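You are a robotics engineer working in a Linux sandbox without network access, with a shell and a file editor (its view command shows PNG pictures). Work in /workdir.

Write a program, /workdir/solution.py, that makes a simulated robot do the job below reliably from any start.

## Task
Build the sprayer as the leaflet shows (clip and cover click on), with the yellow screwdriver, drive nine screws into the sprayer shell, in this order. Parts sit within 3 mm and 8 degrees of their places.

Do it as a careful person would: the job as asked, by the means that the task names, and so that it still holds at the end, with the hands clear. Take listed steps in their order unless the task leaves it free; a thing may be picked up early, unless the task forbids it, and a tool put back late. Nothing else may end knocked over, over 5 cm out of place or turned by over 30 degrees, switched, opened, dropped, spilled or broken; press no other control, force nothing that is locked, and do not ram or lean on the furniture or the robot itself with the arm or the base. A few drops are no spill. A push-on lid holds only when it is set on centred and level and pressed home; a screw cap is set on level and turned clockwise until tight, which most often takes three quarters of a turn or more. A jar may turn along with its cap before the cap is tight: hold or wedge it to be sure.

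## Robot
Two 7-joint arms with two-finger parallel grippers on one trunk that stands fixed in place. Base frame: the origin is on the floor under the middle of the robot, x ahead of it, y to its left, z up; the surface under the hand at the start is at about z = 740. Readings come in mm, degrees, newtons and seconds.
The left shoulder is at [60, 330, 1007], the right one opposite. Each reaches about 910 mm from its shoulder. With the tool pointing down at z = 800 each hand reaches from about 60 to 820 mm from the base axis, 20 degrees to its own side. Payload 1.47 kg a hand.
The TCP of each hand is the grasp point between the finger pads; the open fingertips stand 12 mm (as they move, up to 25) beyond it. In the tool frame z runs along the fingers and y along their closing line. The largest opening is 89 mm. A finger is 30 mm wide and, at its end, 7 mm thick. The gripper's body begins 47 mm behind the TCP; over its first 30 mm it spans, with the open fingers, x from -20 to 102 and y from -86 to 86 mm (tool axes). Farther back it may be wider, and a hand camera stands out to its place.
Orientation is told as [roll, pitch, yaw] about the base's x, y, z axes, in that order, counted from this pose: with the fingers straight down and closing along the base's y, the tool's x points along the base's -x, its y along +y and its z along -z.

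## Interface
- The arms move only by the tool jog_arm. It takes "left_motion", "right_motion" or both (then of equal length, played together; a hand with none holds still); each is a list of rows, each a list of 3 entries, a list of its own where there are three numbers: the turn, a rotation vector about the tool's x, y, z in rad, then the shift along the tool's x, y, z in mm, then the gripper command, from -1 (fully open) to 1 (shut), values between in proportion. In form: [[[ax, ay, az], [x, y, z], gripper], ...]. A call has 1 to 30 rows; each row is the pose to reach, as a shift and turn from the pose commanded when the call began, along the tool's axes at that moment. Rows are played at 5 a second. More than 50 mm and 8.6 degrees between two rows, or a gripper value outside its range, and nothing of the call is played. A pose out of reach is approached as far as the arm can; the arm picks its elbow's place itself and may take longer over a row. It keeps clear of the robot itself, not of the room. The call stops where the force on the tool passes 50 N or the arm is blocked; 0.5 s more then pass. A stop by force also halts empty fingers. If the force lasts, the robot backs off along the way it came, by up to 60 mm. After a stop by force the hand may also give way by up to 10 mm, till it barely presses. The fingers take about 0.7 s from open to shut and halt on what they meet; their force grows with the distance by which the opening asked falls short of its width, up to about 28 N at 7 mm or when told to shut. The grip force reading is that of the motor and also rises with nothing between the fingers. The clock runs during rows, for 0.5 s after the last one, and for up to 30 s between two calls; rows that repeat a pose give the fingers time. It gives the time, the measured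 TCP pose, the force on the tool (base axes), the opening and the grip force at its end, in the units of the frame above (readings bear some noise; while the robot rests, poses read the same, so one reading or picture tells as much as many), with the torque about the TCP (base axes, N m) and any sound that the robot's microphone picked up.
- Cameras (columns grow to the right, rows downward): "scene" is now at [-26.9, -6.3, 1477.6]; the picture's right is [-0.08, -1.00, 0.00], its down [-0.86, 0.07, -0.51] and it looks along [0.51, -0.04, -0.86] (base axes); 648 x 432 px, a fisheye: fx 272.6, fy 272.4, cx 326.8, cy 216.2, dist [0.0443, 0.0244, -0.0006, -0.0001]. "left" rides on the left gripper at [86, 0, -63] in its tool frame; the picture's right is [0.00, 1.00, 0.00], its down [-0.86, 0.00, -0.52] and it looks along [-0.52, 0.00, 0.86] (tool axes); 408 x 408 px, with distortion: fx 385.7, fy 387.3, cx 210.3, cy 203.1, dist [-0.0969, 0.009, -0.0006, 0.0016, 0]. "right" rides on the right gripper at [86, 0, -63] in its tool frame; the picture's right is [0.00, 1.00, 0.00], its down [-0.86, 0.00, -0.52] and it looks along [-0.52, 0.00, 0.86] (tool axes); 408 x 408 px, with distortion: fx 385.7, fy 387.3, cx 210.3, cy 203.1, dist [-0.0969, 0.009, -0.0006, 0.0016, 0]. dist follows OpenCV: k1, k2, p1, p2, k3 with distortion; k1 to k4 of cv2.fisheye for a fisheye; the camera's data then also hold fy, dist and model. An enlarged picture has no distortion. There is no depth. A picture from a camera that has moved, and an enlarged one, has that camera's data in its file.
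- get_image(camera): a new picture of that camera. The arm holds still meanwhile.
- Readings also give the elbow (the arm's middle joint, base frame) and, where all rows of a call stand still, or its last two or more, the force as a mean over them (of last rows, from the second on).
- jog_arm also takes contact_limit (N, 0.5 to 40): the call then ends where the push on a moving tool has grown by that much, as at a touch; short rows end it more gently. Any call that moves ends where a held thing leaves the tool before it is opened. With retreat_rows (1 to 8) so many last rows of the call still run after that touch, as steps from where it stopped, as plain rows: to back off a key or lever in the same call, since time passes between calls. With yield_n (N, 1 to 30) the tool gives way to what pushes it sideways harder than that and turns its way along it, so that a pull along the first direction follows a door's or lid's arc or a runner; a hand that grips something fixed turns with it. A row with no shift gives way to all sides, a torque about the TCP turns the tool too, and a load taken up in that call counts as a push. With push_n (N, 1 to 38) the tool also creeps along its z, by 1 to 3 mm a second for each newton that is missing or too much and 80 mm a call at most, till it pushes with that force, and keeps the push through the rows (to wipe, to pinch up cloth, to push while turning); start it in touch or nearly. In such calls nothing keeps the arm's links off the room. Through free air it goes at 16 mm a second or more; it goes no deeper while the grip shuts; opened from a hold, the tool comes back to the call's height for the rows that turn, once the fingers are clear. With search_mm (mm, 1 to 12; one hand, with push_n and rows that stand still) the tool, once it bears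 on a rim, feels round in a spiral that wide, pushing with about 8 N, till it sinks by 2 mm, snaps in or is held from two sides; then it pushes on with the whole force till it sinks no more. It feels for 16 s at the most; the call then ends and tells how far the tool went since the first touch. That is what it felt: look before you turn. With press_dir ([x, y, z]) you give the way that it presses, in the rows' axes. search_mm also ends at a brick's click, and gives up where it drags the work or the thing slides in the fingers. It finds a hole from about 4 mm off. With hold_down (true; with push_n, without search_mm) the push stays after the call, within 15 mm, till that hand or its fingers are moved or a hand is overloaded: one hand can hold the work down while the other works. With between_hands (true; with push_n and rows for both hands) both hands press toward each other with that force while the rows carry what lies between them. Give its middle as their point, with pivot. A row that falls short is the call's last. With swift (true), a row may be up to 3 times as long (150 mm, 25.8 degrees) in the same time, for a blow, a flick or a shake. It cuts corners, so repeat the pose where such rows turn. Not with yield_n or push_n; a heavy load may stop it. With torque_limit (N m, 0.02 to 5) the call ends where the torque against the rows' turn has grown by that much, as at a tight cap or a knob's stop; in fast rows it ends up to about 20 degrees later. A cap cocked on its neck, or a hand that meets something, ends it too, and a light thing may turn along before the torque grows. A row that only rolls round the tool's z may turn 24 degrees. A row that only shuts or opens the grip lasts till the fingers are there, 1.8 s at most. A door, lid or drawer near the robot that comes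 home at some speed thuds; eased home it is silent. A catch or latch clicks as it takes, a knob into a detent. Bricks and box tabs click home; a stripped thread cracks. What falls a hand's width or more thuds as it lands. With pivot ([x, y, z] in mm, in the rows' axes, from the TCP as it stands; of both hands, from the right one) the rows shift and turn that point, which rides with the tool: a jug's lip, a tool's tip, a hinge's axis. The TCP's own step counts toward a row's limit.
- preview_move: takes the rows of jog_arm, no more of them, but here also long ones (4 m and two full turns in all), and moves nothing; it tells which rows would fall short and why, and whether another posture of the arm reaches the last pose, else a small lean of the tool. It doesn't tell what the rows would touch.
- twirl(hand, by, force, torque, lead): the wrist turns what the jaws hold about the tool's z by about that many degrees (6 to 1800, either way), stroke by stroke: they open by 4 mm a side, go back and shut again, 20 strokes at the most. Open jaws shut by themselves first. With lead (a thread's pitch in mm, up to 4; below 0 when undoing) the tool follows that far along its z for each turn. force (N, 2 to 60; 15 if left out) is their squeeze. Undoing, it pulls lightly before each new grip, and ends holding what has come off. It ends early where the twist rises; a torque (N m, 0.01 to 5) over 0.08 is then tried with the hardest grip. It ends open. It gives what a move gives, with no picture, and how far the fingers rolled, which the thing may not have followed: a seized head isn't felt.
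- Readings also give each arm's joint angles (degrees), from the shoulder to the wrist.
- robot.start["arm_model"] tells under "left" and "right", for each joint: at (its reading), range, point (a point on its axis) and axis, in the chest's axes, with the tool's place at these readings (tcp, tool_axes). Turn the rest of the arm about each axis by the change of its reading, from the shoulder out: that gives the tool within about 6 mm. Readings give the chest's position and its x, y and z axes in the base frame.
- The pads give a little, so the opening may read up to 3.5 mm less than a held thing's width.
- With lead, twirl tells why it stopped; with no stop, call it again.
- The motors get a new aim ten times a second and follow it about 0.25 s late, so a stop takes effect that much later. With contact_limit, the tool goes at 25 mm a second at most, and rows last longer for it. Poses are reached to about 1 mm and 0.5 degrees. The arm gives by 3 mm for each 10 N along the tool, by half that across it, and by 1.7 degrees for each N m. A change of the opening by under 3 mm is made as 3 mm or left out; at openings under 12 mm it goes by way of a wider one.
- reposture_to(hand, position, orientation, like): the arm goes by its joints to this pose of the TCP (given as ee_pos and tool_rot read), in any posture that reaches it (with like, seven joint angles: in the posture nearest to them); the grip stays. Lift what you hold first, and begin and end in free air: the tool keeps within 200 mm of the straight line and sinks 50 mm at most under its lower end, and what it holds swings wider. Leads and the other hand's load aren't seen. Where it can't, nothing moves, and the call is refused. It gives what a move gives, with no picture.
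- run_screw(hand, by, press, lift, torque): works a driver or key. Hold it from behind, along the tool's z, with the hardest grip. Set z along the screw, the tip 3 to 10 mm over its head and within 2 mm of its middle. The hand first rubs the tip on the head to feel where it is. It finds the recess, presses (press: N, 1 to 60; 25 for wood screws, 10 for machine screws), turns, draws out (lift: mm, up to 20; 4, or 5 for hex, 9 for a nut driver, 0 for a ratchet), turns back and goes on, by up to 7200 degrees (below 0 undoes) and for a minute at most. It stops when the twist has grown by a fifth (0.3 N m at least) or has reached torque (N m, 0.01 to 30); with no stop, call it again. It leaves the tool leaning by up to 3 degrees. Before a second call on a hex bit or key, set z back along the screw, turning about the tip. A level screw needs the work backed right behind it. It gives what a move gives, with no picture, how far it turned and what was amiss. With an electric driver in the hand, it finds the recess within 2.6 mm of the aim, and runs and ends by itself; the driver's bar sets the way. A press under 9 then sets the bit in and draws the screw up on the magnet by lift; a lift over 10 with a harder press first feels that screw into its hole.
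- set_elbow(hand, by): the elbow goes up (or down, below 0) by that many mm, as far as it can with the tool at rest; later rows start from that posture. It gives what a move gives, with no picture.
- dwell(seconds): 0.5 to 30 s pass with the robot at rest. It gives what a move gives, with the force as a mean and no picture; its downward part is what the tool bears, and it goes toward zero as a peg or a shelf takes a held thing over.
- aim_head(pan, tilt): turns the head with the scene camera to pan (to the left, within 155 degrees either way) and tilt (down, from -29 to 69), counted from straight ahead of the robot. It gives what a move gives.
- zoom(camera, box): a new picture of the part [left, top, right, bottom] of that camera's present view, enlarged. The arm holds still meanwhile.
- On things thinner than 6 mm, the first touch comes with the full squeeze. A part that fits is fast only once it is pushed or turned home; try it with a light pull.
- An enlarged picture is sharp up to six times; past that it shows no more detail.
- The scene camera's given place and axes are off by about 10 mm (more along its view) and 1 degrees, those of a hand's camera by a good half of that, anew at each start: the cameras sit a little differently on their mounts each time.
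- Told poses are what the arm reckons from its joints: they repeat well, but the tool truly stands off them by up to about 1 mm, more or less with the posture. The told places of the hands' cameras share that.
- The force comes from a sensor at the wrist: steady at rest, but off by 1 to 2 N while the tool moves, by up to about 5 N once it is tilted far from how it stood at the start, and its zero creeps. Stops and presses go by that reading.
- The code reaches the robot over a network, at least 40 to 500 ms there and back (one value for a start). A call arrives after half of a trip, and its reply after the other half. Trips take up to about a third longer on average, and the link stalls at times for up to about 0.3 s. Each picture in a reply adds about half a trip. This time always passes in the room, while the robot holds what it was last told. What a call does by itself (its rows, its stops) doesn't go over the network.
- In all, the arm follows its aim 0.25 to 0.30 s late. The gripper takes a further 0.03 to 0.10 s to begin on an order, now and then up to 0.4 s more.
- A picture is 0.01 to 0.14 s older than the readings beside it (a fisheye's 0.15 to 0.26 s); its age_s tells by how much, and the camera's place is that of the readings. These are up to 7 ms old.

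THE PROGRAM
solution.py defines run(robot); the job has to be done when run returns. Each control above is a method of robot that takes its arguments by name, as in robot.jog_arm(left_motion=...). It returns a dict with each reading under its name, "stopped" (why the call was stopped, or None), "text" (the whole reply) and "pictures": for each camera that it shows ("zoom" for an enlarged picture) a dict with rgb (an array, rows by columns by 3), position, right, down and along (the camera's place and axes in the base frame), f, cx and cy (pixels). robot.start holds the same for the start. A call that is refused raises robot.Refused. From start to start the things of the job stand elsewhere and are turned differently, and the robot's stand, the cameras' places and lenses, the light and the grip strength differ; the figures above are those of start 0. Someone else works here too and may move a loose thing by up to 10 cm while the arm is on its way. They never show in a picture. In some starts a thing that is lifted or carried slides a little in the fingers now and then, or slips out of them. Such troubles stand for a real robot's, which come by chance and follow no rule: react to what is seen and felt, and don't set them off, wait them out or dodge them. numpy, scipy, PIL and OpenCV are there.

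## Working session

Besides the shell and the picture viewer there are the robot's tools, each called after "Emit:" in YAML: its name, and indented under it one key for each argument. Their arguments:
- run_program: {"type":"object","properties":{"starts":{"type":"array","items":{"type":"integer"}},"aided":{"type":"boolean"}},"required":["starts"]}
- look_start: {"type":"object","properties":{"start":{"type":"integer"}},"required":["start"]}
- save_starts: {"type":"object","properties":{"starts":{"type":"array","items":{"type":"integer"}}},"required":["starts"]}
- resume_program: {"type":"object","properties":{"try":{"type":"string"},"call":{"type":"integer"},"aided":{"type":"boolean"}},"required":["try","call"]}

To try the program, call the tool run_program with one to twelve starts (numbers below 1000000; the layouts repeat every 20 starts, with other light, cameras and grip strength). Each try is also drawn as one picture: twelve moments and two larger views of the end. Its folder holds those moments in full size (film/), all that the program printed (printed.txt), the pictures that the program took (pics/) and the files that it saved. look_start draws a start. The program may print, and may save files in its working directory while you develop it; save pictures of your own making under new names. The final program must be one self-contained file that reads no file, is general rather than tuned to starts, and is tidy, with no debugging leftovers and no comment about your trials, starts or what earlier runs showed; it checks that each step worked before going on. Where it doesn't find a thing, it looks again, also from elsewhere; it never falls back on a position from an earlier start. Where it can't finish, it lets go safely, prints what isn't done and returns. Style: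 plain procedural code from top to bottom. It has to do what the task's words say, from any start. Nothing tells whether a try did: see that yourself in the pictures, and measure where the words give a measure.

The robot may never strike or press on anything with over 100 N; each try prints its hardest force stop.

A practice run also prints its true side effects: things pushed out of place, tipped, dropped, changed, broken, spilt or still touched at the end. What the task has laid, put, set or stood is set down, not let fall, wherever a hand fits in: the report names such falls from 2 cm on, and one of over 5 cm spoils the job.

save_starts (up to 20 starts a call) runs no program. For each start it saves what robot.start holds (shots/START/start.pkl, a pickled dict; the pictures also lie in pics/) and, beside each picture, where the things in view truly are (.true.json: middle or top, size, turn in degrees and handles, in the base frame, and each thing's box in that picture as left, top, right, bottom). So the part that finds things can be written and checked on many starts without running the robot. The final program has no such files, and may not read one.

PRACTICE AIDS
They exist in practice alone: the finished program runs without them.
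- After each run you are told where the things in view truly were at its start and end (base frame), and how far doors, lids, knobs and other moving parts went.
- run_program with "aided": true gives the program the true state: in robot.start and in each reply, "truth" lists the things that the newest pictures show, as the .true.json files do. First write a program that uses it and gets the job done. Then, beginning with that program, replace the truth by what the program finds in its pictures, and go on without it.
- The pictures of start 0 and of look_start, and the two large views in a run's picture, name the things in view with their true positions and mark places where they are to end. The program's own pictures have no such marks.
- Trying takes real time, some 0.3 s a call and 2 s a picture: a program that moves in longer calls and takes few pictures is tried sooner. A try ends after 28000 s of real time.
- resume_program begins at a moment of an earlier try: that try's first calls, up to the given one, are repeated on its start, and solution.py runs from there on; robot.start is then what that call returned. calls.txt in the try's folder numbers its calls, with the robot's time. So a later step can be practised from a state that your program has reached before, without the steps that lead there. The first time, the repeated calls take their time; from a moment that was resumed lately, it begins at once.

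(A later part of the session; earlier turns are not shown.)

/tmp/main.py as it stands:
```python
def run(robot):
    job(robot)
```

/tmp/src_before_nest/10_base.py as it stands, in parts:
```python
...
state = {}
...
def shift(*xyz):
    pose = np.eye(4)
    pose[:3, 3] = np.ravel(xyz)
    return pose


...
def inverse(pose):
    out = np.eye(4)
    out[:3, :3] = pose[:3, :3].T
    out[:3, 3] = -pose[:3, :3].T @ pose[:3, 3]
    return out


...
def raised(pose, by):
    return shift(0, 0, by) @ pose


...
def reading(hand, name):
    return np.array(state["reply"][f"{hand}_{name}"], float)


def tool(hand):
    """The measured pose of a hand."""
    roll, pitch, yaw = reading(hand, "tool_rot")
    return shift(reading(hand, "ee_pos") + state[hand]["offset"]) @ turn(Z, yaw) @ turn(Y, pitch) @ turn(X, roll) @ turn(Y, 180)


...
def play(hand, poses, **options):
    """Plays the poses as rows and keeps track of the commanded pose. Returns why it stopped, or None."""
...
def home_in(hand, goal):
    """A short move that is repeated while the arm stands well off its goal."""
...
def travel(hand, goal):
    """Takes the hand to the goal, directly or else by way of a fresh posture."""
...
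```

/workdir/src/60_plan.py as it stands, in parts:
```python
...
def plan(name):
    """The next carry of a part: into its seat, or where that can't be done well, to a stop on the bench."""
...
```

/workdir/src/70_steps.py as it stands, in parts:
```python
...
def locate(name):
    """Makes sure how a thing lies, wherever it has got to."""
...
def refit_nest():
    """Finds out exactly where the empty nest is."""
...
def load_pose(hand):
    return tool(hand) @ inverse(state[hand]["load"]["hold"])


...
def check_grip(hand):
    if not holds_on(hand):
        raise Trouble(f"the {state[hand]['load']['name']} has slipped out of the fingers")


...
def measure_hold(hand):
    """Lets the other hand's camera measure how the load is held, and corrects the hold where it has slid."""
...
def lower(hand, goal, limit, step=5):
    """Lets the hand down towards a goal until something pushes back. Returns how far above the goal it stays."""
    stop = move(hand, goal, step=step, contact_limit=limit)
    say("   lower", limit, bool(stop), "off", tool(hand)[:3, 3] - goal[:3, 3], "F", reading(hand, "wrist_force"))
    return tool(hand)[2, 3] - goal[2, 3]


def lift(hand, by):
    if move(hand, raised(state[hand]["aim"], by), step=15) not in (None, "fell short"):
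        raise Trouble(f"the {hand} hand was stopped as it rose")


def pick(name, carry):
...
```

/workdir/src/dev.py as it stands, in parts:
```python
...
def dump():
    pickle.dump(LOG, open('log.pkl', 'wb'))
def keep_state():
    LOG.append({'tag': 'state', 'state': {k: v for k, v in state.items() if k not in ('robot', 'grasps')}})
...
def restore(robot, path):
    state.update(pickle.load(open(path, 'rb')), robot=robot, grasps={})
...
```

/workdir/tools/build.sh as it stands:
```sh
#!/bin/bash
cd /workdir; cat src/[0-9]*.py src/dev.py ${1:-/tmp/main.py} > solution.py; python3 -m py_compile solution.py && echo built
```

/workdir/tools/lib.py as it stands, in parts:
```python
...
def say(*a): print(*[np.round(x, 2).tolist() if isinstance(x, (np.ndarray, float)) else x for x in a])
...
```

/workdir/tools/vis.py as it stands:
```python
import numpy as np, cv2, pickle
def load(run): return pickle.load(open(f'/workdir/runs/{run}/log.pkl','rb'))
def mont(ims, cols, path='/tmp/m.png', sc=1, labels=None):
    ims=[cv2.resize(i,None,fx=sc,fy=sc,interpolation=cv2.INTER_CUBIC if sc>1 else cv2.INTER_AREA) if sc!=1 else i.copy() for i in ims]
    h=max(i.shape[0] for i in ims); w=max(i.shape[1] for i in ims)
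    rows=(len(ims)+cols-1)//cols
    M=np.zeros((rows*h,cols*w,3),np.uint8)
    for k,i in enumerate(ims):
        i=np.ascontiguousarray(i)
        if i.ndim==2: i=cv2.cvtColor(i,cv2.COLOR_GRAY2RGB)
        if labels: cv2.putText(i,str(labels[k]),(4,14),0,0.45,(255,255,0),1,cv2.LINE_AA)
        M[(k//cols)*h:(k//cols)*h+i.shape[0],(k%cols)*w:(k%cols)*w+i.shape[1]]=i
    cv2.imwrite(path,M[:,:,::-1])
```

```bash
cd /workdir && python tools/summ.py 032; awk '/CHECKPOINT shell/,/CHECKPOINT motor/' runs/032_start1/out.txt | grep -v "reposture\|->\|home" | cut -c1-200 | head -50; grep -A25 FAILED runs/032_start9/out.txt | cut -c1-160
```

```text
## 032_start1
    | via (450, 260, 940) False
    | refused
    | via (450, 260, 940) True
    | placed shell 1 24.57 [-0.05, 0.97, 24.58]
    | placed shell 2 25.27 [-0.57, 0.75, 25.35]
    | placed shell 3 23.87 [-0.47, -0.81, 23.83]
    | placed shell 4 23.37 [0.75, -0.21, 23.37]
    | placed shell 5 24.27 [-0.45, 0.91, 24.34]
    | placed shell 6 23.57 [1.0, 0.41, 23.56]
    | placed shell 7 23.47 [-0.37, -0.09, 23.5]
    | placed shell 8 24.34 [-0.71, 1.75, 24.39]
    | placed shell 9 20.74 [0.18, -2.11, 20.55]
    | placed shell 10 4.34 [0.91, -0.59, 4.47]
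    | placed shell 11 24.84 [-1.32, 0.93, 24.91]
    | placed shell 12 24.94 [1.57, 1.03, 24.97]
    | placed shell 13 21.24 [-1.17, -1.61, 21.23]
    | TROUBLE the shell does not go down into its place 273.3
    | placed shell 1 23.97 [0.53, -0.34, 23.92]
    | placed shell 2 23.97 [0.22, 0.93, 23.97]
    | placed shell 3 19.97 [0.1, -1.07, 19.95]
    | placed shell 4 10.87 [1.05, 0.42, 10.96]
    | placed shell 5 8.67 [0.18, 0.02, 8.89]
    | placed shell 6 19.57 [1.01, 0.23, 19.52]
    | placed shell 7 23.27 [-1.26, -0.41, 23.22]
    | placed shell 8 19.45 [0.05, 1.59, 19.53]
    | placed shell 9 20.65 [0.97, -2.48, 20.66]
    | placed shell 10 20.25 [2.06, -0.71, 20.18]
    | placed shell 11 20.55 [-1.48, 0.62, 20.62]
    | placed shell 12 17.35 [1.54, 0.42, 17.49]
    | placed shell 13 20.35 [-1.12, -2.18, 20.33]
    | TROUBLE the shell does not go down into its place 466.0
    | placed shell 1 22.23 [0.39, -0.14, 22.26]
    | placed shell 2 22.63 [0.82, 1.09, 22.54]
    | placed shell 3 20.03 [0.3, -1.34, 20.06]
    | placed shell 4 19.93 [1.25, -0.67, 19.94]
    | placed shell 5 23.23 [-0.98, 0.79, 23.26]
    | placed shell 6 22.73 [1.24, 0.82, 22.7]
    | placed shell 7 19.03 [-0.68, -0.54, 18.86]
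    | placed shell 8 22.65 [0.13, 1.7, 22.78]
    | placed shell 9 20.25 [0.54, -2.88, 20.29]
    | placed shell 10 19.85 [1.51, -1.31, 19.77]
    | placed shell 11 21.45 [-1.41, 1.33, 21.59]
    | placed shell 12 20.75 [2.01, 1.02, 20.68]
    | placed shell 13 20.65 [-1.17, -1.55, 20.66]
    | TROUBLE the shell does not go down into its place 667.7
    | placed shell 1 24.3 [-0.12, 0.28, 24.32]
    | placed shell 2 23.6 [-0.38, 1.6, 23.68]
    | placed shell 3 23.5 [0.34, -0.84, 23.46]
    | placed shell 4 1.6 [0.88, -0.63, 1.52]
    | placed shell 5 24.7 [-0.76, 0.69, 24.52]
    | placed shell 6 23.4 [0.83, 0.79, 23.38]
    | placed shell 7 20.2 [-0.75, -0.71, 20.22]
    | placed shell 8 24.53 [0.25, 1.99, 24.56]
    | placed shell 9 20.53 [0.28, -2.0, 20.57]
    | placed shell 10 24.83 [1.88, -0.4, 24.87]
    | placed shell 11 24.73 [-1.74, 1.4, 24.73]
    | placed shell 12 24.13 [2.36, 1.1, 24.13]
    | placed shell 13 23.93 [-1.5, -0.58, 24.0]
    | TROUBLE the shell does not go down into its place 856.3
    | placed shell 1 24.21 [-0.58, -0.46, 24.2]
    | placed shell 2 23.91 [0.24, 1.06, 23.92]
    | placed shell 3 20.11 [-0.08, -0.66, 20.1]
    | placed shell 4 20.11 [1.04, -1.27, 20.1]
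    | placed shell 5 23.11 [-0.12, -0.44, 23.1]
    | placed shell 6 22.71 [0.59, -0.13, 22.68]
    | placed shell 7 0.61 [-0.1, -0.46, 0.55]
   clip | plan clip left False 7.33 31.6 0.0 hold 
   cover | seated switch left 1.13 [0.33, 0.28, 0.15] [-0.03, 0.03, 0.73]
   screws | watch cost 4.66 3
   screws | DONE 2051.0 187.85
   screws min 0.35
## 032_start9
   motor | inspect motor left 1.23 [493.22, 347.52, 759.89] [-86.8, -0.13, 0.0] moved [1.74, 0.2] ground [0.19,
   head | placed head 1 -1.02 [-0.14, 1.67, -1.01]
   clip | plan clip left False 6.92 31.6 0.0 hold 
   cover | seated motor left 0.93 [-0.83, -0.13, -0.17] [-1.46, 1.08, -0.0]
   cover | RECHECK motor
   cover | inspect motor left 1.09 [570.18, 51.15, 774.75] [170.44, 44.33, -0.0] moved [25.82, 106.21] ground [
   cover | inspect motor left 1.28 [568.98, 48.37, 770.65] [-175.63, 41.23, 0.0] moved [5.1, 14.27] ground [0.0
   cover | TROUBLE there is no way to grasp the motor 662.0
   cover | inspect motor left 1.29 [555.43, 40.93, 772.55] [-28.4, 43.64, 0.0] moved [15.58, 147.24] ground [0.
   cover | inspect motor left 1.15 [556.07, 43.41, 776.55] [1.73, 45.23, 0.0] moved [4.75, 30.18] ground [0.0, 
   cover | TROUBLE there is no way to grasp the motor 728.9
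   cover | inspect motor left 1.24 [555.89, 43.81, 775.85] [2.86, 44.07, -0.0] moved [0.83, 1.62] ground [0.0, 
   cover | TROUBLE there is no way to grasp the motor 770.6
   cover | inspect motor left 1.1 [556.04, 44.11, 777.86] [0.95, 38.31, -0.0] moved [2.04, 6.07] ground [0.0, 0
   cover | TROUBLE there is no way to grasp the motor 812.5
   cover | inspect motor left 1.19 [555.0, 43.29, 777.28] [0.99, 33.98, -0.0] moved [1.45, 4.33] ground [0.0, 0
   cover | TROUBLE there is no way to grasp the motor 851.7
   cover | inspect motor left 1.24 [549.77, 67.02, 765.74] [89.08, 40.06, 0.0] moved [26.9, 88.26] ground [0.0,
   cover | inspect motor left 1.18 [544.5, 78.39, 758.62] [90.18, -3.08, 0.0] moved [14.41, 43.16] ground [0.0,
   cover | TROUBLE there is no way to grasp the motor 917.6
   cover | inspect motor left 1.21 [538.83, 66.83, 762.97] [179.16, 45.22, 0.0] moved [13.59, 98.78] ground [0.
   cover | TROUBLE there is no way to grasp the motor 981.0
   cover | inspect motor left 1.06 [552.38, 65.28, 766.49] [77.72, 45.54, -0.0] moved [7.28, 167.83] ground [0.
   cover | spots motor [[543.8, -57.05, 785.0], [577.29, 9.9, 772.65], [550.2, -14.91, 782.65], [523.71, 69.44, 781.65], [550.66, 90.33, 782.65], [542.74, 63.36, 782.65]] near [552.
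   cover | inspect motor left 1.13 [574.99, 38.92, 769.12] [128.15, 45.19, 0.0] moved [29.33, 132.39] ground [0
   cover | inspect motor left 1.18 [574.24, 40.44, 768.96] [128.79, 45.27, 0.0] moved [1.7, 0.65] ground [0.0, 
   cover | TROUBLE there is no way to grasp the motor 1070.4
   cover | inspect motor left 1.2 [554.71, 42.49, 775.95] [-0.57, 35.7, -0.0] moved [20.85, 129.55] ground [0.0
   cover | inspect motor left 1.35 [554.47, 42.84, 776.24] [1.02, 34.7, 0.0] moved [0.51, 1.88] ground [0.0, 0.
   cover | TROUBLE there is no way to grasp the motor 1133.9
   cover | inspect motor left 1.32 [554.37, 42.15, 776.97] [0.02, 30.18, 0.0] moved [1.02, 4.63] ground [0.0, 0
   cover | TROUBLE there is no way to grasp the motor 1174.8
   cover | FAILED there is no way to grasp the motor Traceback (most recent call last):
CHECKPOINT shell 93 93.1
 refit nest 0.53 [502.99, -49.58, 771.65] -89.71 [1.09, 1.21]
inspect shell right 2 [419.61, -38.52, 772.56] [148.68, -0.38, -2.89] moved [0.91, 0.44] ground [0.0, 0.0] 
 plan shell left True 1.22 15 0.0 hold [-9.5, -23.0, 11.27] [0.0, -0.0, -1.0] tool z [0.02, 0.05, -1.0] goal [502.99, -49.58, 771.65] [0.0, 0.0, 1.0]
  hover 0.8 [-1.12, -0.09, -0.03] 0.0
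   lower 5 False off [-0.03, 0.16, -0.09] F [-0.4, 0.0, 0.4]
  width 15.1 15 27.8 [-0.4, 0.1, 0.8]
  refused
via (450, 260, 940) True
   watch cost 1.24 2
   watch shell 0.96 slid 0.77 [-0.09, -0.32, 0.65] [-0.11, 0.17, -0.05] [0.72, 0.96, 0.72, 0.72, 0.72, 0.84, 0.72, 0.96]  [502.77, -49.69, 811.86] [502.68, -49.37, 811.22]
   lower 3.5 True off [0.37, 0.7, 26.64] F [-0.3, -0.2, 0.0]
   placed shell 0 23.64 [0.35, 0.68, 23.62]
   watch cost 1.24 2
   watch shell 0.96 slid 0.7 [0.27, -0.23, 0.86] [0.36, 0.34, -0.03] [0.84, 0.96, 0.72, 0.84, 0.72, 0.84, 0.72, 0.96]  [502.85, -50.0, 812.57] [503.11, -49.76, 811.71]
   lower 3.5 True off [-0.07, 0.94, 27.57] F [-0.2, 0.1, 0.4]
   placed shell 1 24.57 [-0.05, 0.97, 24.58]
   lower 3.5 True off [-0.56, -0.06, 28.27] F [-0.4, 0.1, 0.0]
   placed shell 2 25.27 [-0.57, 0.75, 25.35]
   lower 3.5 True off [-0.47, 0.04, 26.87] F [-0.5, -0.1, -0.5]
   placed shell 3 23.87 [-0.47, -0.81, 23.83]
   lower 3.5 True off [-0.05, 0.19, 26.37] F [-0.2, 0.1, 0.8]
   placed shell 4 23.37 [0.75, -0.21, 23.37]
   lower 3.5 True off [0.31, 0.5, 27.27] F [-0.2, 0.3, 0.2]
   placed shell 5 24.27 [-0.45, 0.91, 24.34]
   lower 3.5 True off [0.15, -0.21, 26.57] F [-0.1, -0.1, -0.6]
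   placed shell 6 23.57 [1.0, 0.41, 23.56]
   lower 3.5 True off [0.41, 0.4, 26.47] F [0.0, 0.3, 0.5]
   placed shell 7 23.47 [-0.37, -0.09, 23.5]
   watch cost 1.23 2
   watch shell 0.96 slid 1.1 [-0.22, 0.21, 1.22] [0.47, 0.45, -0.02] [0.72, 0.96, 0.72, 0.84, 0.72, 0.84, 0.72, 0.96]  [503.11, -49.19, 811.92] [502.88, -49.41, 810.71]
   lower 3.5 True off [-0.71, -0.01, 27.34] F [0.1, 0.2, 0.3]
   placed shell 8 24.34 [-0.71, 1.75, 24.39]
   lower 3.5 True off [0.27, -0.31, 23.74] F [-0.3, 0.5, 0.8]
   placed shell 9 20.74 [0.18, -2.11, 20.55]
   lower 3.5 True off [-0.68, 0.38, 7.34] F [-0.4, 0.4, -0.2]
   placed shell 10 4.34 [0.91, -0.59, 4.47]
   lower 3.5 True off [0.14, -0.1, 27.84] F [-0.4, 0.4, 0.4]
   placed shell 11 24.84 [-1.32, 0.93, 24.91]
   lower 3.5 True off [0.03, 0.18, 27.94] F [-0.5, 0.2, 0.7]
   placed shell 12 24.94 [1.57, 1.03, 24.97]
   lower 3.5 True off [0.43, -0.6, 24.24] F [-0.3, 0.1, 0.6]
   placed shell 13 21.24 [-1.17, -1.61, 21.23]
TROUBLE the shell does not go down into its place 273.3
   watch cost 0.72 2
   watch shell 1.2 slid 0.58 [-0.07, -0.24, 0.3] [-0.16, 0.08, -0.02] [1.2, 1.2, 1.2, 1.2, 1.2, 1.2, 1.2, 1.2]  [418.78, -38.03, 812.25] [419.02, -38.08, 811.95]
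   lower 3.5 True off [0.15, -0.01, 10.38] F [-0.2, 0.0, 0.7]
   placed shell 0 0.38 [0.18, -0.05, 0.37]
inspect shell right 2 [417.37, -37.94, 772.6] [148.68, -0.53, -2.55] moved [1.51, 0.41] ground [0.0, 0.0] 
 plan shell left True 1.17 15 0.0 hold [-9.5, -20.79, 21.43] [0.0, -0.09, -1.0] tool z [0.06, 0.12, -0.99] goal [502.99, -49.58, 771.65] [0.0, 0.0, 1.0]
FAILED there is no way to grasp the motor Traceback (most recent call last):
  File "solution.py", line 2169, in job
    persist(fit_part, part)
    ~~~~~~~^^^^^^^^^^^^^^^^
  File "solution.py", line 2005, in persist
    raise Trouble(last or "it did not come out right")
<run_path>.Trouble: there is no way to grasp the motor
```

```bash
cd /workdir && python - <<'E'
exec(open('/workdir/tools/lib.py').read())
ims=[]
for run in ('032_start9','028_start5','028_start6','027_start0'):
    L=pickle.load(open('/workdir/runs/%s/log.pkl'%run,'rb'))
    V=[v for v in L if v['tag']=='motor']
    k=[i for i,v in enumerate(L) if v['tag']=='switch']
    V2=[v for v in L[k[0]:] if v['tag']=='motor'][:2]
    ims.append(np.hstack([cv2.resize(v['rgb'],(213,213)) for v in V[:2]+V[4:6]+V2]))
cv2.imwrite('/tmp/m.png',np.vstack(ims)[...,::-1])
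E
cat > /tmp/e3.py <<'E'
def run(robot):
    restore(robot, '/workdir/runs/032_start1/cp_shell.pkl')
    try:
        refit_nest(); locate("shell")
        carry = plan("shell"); hand = carry["hand"]; pick("shell", carry)
        goal = carry["goal"]; load = state[hand]["load"]
        for mode in ("wiggle3", "wiggle5", "search"):
          for dx, dy in ((-1.2, 0), (1.2, 0), (0, 1.2), (1.2, -1.2)):
            travel(hand, raised(goal @ load["hold"], 40))
            measure_hold(hand)
            target = goal @ shift(dx, dy, 0) @ load["hold"]
            home_in(hand, raised(target, 30))
            high = lower(hand, raised(target, -3), 3.5) - 3
            hs = [high]
            for rep in range(3):
                if hs[-1] < 1.6: break
                down = (-tool(hand)[2, :3]).tolist()
                if mode == "search":
                    play(hand, [state[hand]["aim"]] * 5, push_n=8, press_dir=down, search_mm=3)
                    say(state["reply"]["stopped"], state["reply"]["text"][-400:] if rep == 0 and dx < 0 else "")
                else:
                    here = raised(target, state[hand]["aim"][2, 3] - target[2, 3])
                    ks = np.arange(1, 21)
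                    rows = [shift(goal[:3, :3] @ [2.5 * np.sin(k * np.pi / 5), 2.0 * np.sin(k * np.pi / 10), 0]) @ here for k in ks]
                    play(hand, rows, push_n=int(mode[-1]), press_dir=down)
                hs.append(tool(hand)[2, 3] - target[2, 3])
            say("TRY", mode, dx, dy, np.array(hs), (inverse(goal) @ load_pose(hand))[:3, 3], reading(hand, "wrist_force"), reading(hand, "torque"), state["reply"]["t"])
            lift(hand, 40 - hs[-1])
            check_grip(hand)
    finally:
        keep_state(); dump()
E
tools/build.sh /tmp/e3.py
```

```text
built
```

View /tmp/m.png

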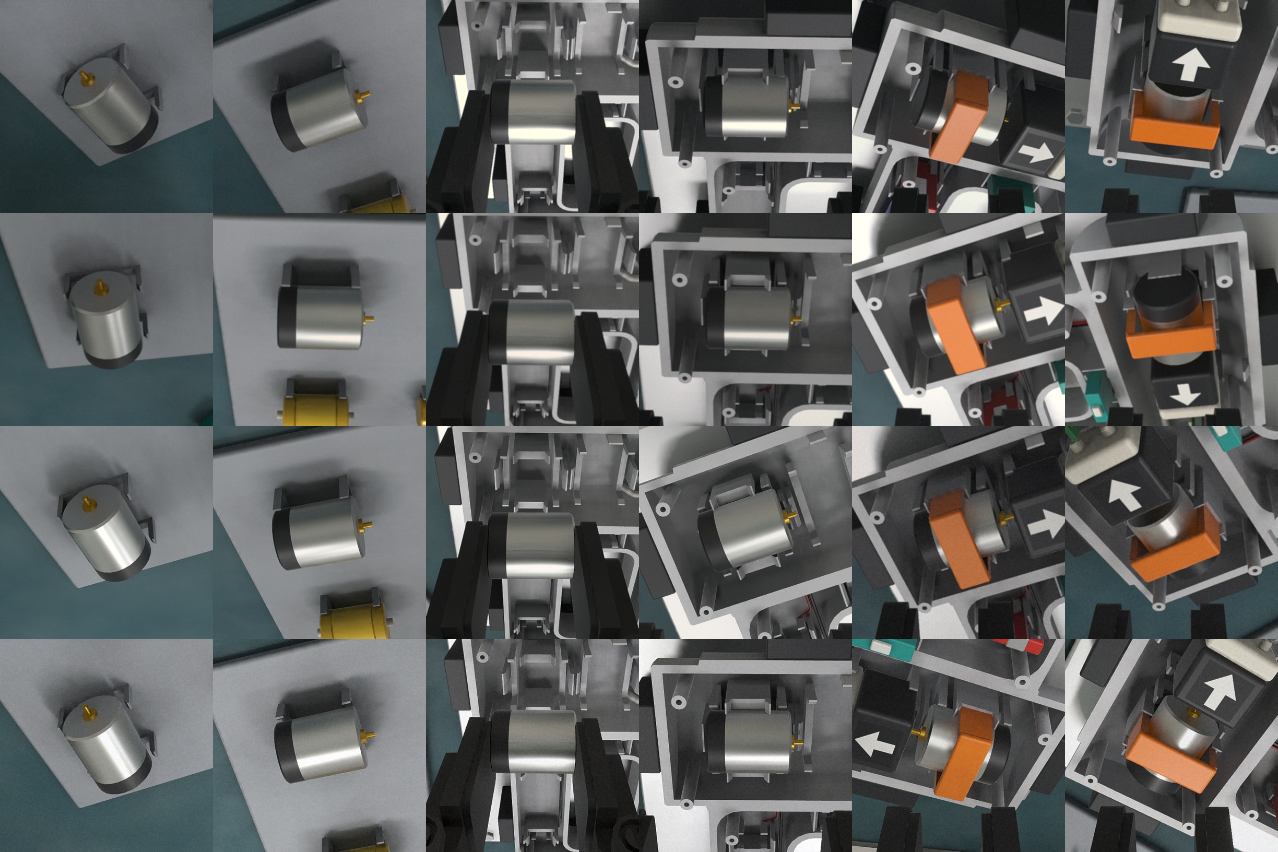

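Emit:
resume_program:
  try: "032_start1"
  call: 93

```text
start 1: the program ran to its end; ended at 634 s after 300 calls; force stops 0; side effects: spr shell is still touched; picture: runs/033_start1/film.png
truly, at the start (base frame, mm): pump motor middle [548.0, 293.0, 760.0], turned -93.0 degrees; pump head middle [345.0, 173.0, 757.0], turned -43.0 degrees; green circuit board middle [546.0, 157.0, 763.0], turned -90.0 degrees; line filter middle [481.0, 293.0, 758.0], turned -93.0 degrees; brass jet middle [481.0, 222.0, 755.0], turned 90.0 degrees; sprayer cell middle [407.0, 303.0, 757.0], turned -90.0 degrees; teal micro switch middle [553.0, 366.0, 750.0], turned 71.0 degrees; orange motor clip middle [600.0, 334.0, 749.0], turned -18.0 degrees; sprayer cover middle [561.0, -424.0, 753.0], turned 78.0 degrees; yellow screwdriver middle [633.0, -293.0, 757.0], turned 89.0 degrees; sprayer shell middle [419.0, -39.0, 771.0], turned 148.0 degrees; grey parts board middle [471.0, 225.0, 749.0], turned -90.0 degrees; motor stock box middle [813.0, 460.0, 770.0], turned -88.0 degrees; leaflet middle [756.0, 82.0, 873.0], turned -84.0 degrees; motor stock box middle [808.0, 550.0, 770.0], turned -93.0 degrees
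truly, at the end (base frame, mm): pump motor middle [548.0, 293.0, 760.0], turned -93.0 degrees; pump head middle [345.0, 173.0, 757.0], turned -43.0 degrees; green circuit board middle [546.0, 157.0, 763.0], turned -90.0 degrees; line filter middle [481.0, 293.0, 758.0], turned -93.0 degrees; brass jet middle [481.0, 222.0, 755.0], turned 90.0 degrees; sprayer cell middle [407.0, 303.0, 757.0], turned -90.0 degrees; teal micro switch middle [553.0, 366.0, 750.0], turned 71.0 degrees; orange motor clip middle [600.0, 334.0, 749.0], turned -18.0 degrees; sprayer cover middle [561.0, -424.0, 753.0], turned 78.0 degrees; yellow screwdriver middle [633.0, -293.0, 757.0], turned 89.0 degrees; sprayer shell middle [503.0, -50.0, 810.0], turned -90.0 degrees; grey parts board middle [471.0, 225.0, 749.0], turned -90.0 degrees; leaflet middle [756.0, 82.0, 873.0], turned -84.0 degrees
```

```bash
cd /workdir; grep "TRY\|watch shell" runs/033_start1/out.txt | head -80; wc -l src/*.py
```

```text
   watch shell 0.96 slid 0.78 [-0.13, -0.53, 0.51] [-0.07, -0.02, -0.01] [0.6, 0.96, 0.6, 0.72, 0.72, 0.72, 0.72, 0.96]  [503.44, -50.29, 810.85] [503.31, -49.77, 810.34]
TRY wiggle3 -1.2 0 [24.71, 14.01, 5.31, 1.51] [-0.19, -0.11, 1.57] [-0.8, -4.4, 4.6] [-0.17, -0.02, -0.18] 184.7
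   watch shell 0.96 slid 1.12 [-0.4, 0.25, 0.37] [-0.34, 0.19, 0.02] [0.84, 0.96, 0.72, 0.0, 0.72, 0.84, 0.72, 0.96]  [502.85, -49.37, 811.46] [502.45, -49.62, 811.09]
TRY wiggle3 1.2 0 [20.18, 16.48, 8.58, 1.18] [0.56, -0.15, 1.11] [-0.5, 4.2, 3.8] [0.18, 0.04, -0.02] 226.4
   watch shell 0.96 slid 0.83 [-0.63, 0.1, 0.33] [-0.29, -0.02, 0.05] [0.72, 0.96, 0.72, 0.84, 0.72, 0.84, 0.72, 0.96]  [503.63, -50.57, 811.88] [503.0, -50.67, 811.55]
TRY wiggle3 0 1.2 [19.66, 8.86, 1.36] [-0.05, 0.38, 1.3] [-4.2, 2.2, 1.8] [-0.09, -0.15, 0.0] 263.7
   watch shell 0.96 slid 0.62 [-0.55, -0.15, 0.24] [0.06, 0.06, -0.01] [0.72, 0.96, 0.72, 0.84, 0.72, 0.84, 0.72, 0.96]  [505.06, -50.52, 811.39] [504.51, -50.37, 811.15]
TRY wiggle3 1.2 -1.2 [20.59, 9.79, 2.09, 1.59] [0.47, -0.63, 1.61] [-1.7, 7.2, 5.3] [0.04, 0.02, 0.1] 304.8
   watch shell 0.96 slid 0.88 [-0.33, -0.4, 0.58] [-0.09, -0.25, 0.01] [0.6, 0.96, 0.6, 0.72, 0.72, 0.72, 0.72, 0.96]  [503.86, -50.78, 811.93] [503.53, -50.37, 811.36]
TRY wiggle5 -1.2 0 [23.42, 19.12, 20.82, 20.42] [-0.95, 0.01, 20.31] [-1.7, 0.3, 5.1] [0.5, -0.32, 0.18] 346.5
   watch shell 0.96 slid 1.67 [-0.73, -0.39, 1.0] [1.17, 0.63, 0.01] [0.84, 0.96, 0.6, 0.96, 0.6, 0.84, 0.72, 0.96]  [503.31, -49.82, 812.24] [502.58, -49.42, 811.24]
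TRY wiggle5 1.2 0 [20.58, 3.08, 1.38] [0.52, -0.12, 1.33] [-4.4, 5.5, 8.3] [0.23, 0.21, 0.01] 384.6
   watch shell 0.96 slid 0.63 [0.2, 0.05, 0.0] [-0.48, -0.03, 0.0] [0.72, 0.96, 0.72, 0.84, 0.72, 0.72, 0.72, 0.96]  [503.52, -50.13, 811.46] [503.73, -50.18, 811.46]
TRY wiggle5 0 1.2 [2.15, 0.95] [0.27, 0.21, 0.89] [-3.0, 1.7, 5.0] [-0.08, -0.09, 0.01] 419.1
   watch shell 0.96 slid 0.77 [0.17, -0.1, 0.03] [-0.55, -0.16, 0.03] [0.72, 0.96, 0.72, 0.84, 0.72, 0.84, 0.72, 0.96]  [503.68, -50.74, 811.28] [503.85, -50.64, 811.25]
TRY wiggle5 1.2 -1.2 [20.24, 3.54, 1.24] [0.36, -0.69, 1.22] [-3.1, 6.8, 7.7] [0.31, 0.28, 0.04] 456.2
   watch shell 0.8 slid 0.4 [-0.04, 0.2, -0.43] [-0.27, -0.11, 0.03] [0.48, 0.8, 0.48, 0.56, 0.64, 0.48, 0.64, 0.64]  [503.23, -49.95, 810.4] [503.2, -50.15, 810.84]
TRY search -1.2 0 [22.86, 8.66, 6.86, 6.76] [0.24, 0.11, 7.86] [-0.4, 0.2, 7.4] [-0.04, 0.11, -0.39] 522.0
   watch shell 0.96 slid 1.06 [0.11, 0.09, -0.13] [-0.89, 0.14, 0.02] [0.84, 0.96, 0.72, 0.96, 0.72, 0.84, 0.72, 0.96]  [502.82, -49.89, 811.92] [502.93, -49.98, 812.04]
TRY search 1.2 0 [22.12, 0.92] [0.15, 0.18, 0.78] [0.2, 0.4, 0.5] [-0.15, 0.02, -0.02] 559.6
   watch shell 1.2 slid 1.02 [-0.09, 0.32, 0.44] [-0.64, 0.12, 0.03] [0.72, 0.96, 0.72, 0.84, 0.72, 0.96, 0.84, 1.2]  [503.91, -49.39, 811.88] [503.82, -49.7, 811.43]
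TRY search 0 1.2 [20.46, 1.26] [-0.76, 0.28, 1.31] [-0.2, 0.0, 1.3] [0.03, 0.07, 0.01] 594.6
   watch shell 0.96 slid 0.82 [0.01, 0.41, 0.58] [-0.03, -0.23, 0.08] [0.6, 0.96, 0.6, 0.72, 0.72, 0.72, 0.72, 0.96]  [503.53, -49.21, 811.56] [503.53, -49.61, 810.97]
TRY search 1.2 -1.2 [20.6, 14.9, 1.4] [-0.17, -0.16, 1.51] [-0.2, 0.4, 1.0] [-0.16, -0.03, -0.01] 632.4
   424 src/10_base.py
    72 src/12_solids.py
   115 src/15_models.py
    27 src/20_holes.py
   143 src/30_calibrate.py
   158 src/40_fit.py
   135 src/45_search.py
   264 src/50_bench.py
   234 src/60_plan.py
   547 src/70_steps.py
    63 src/dev.py
  2182 total
```

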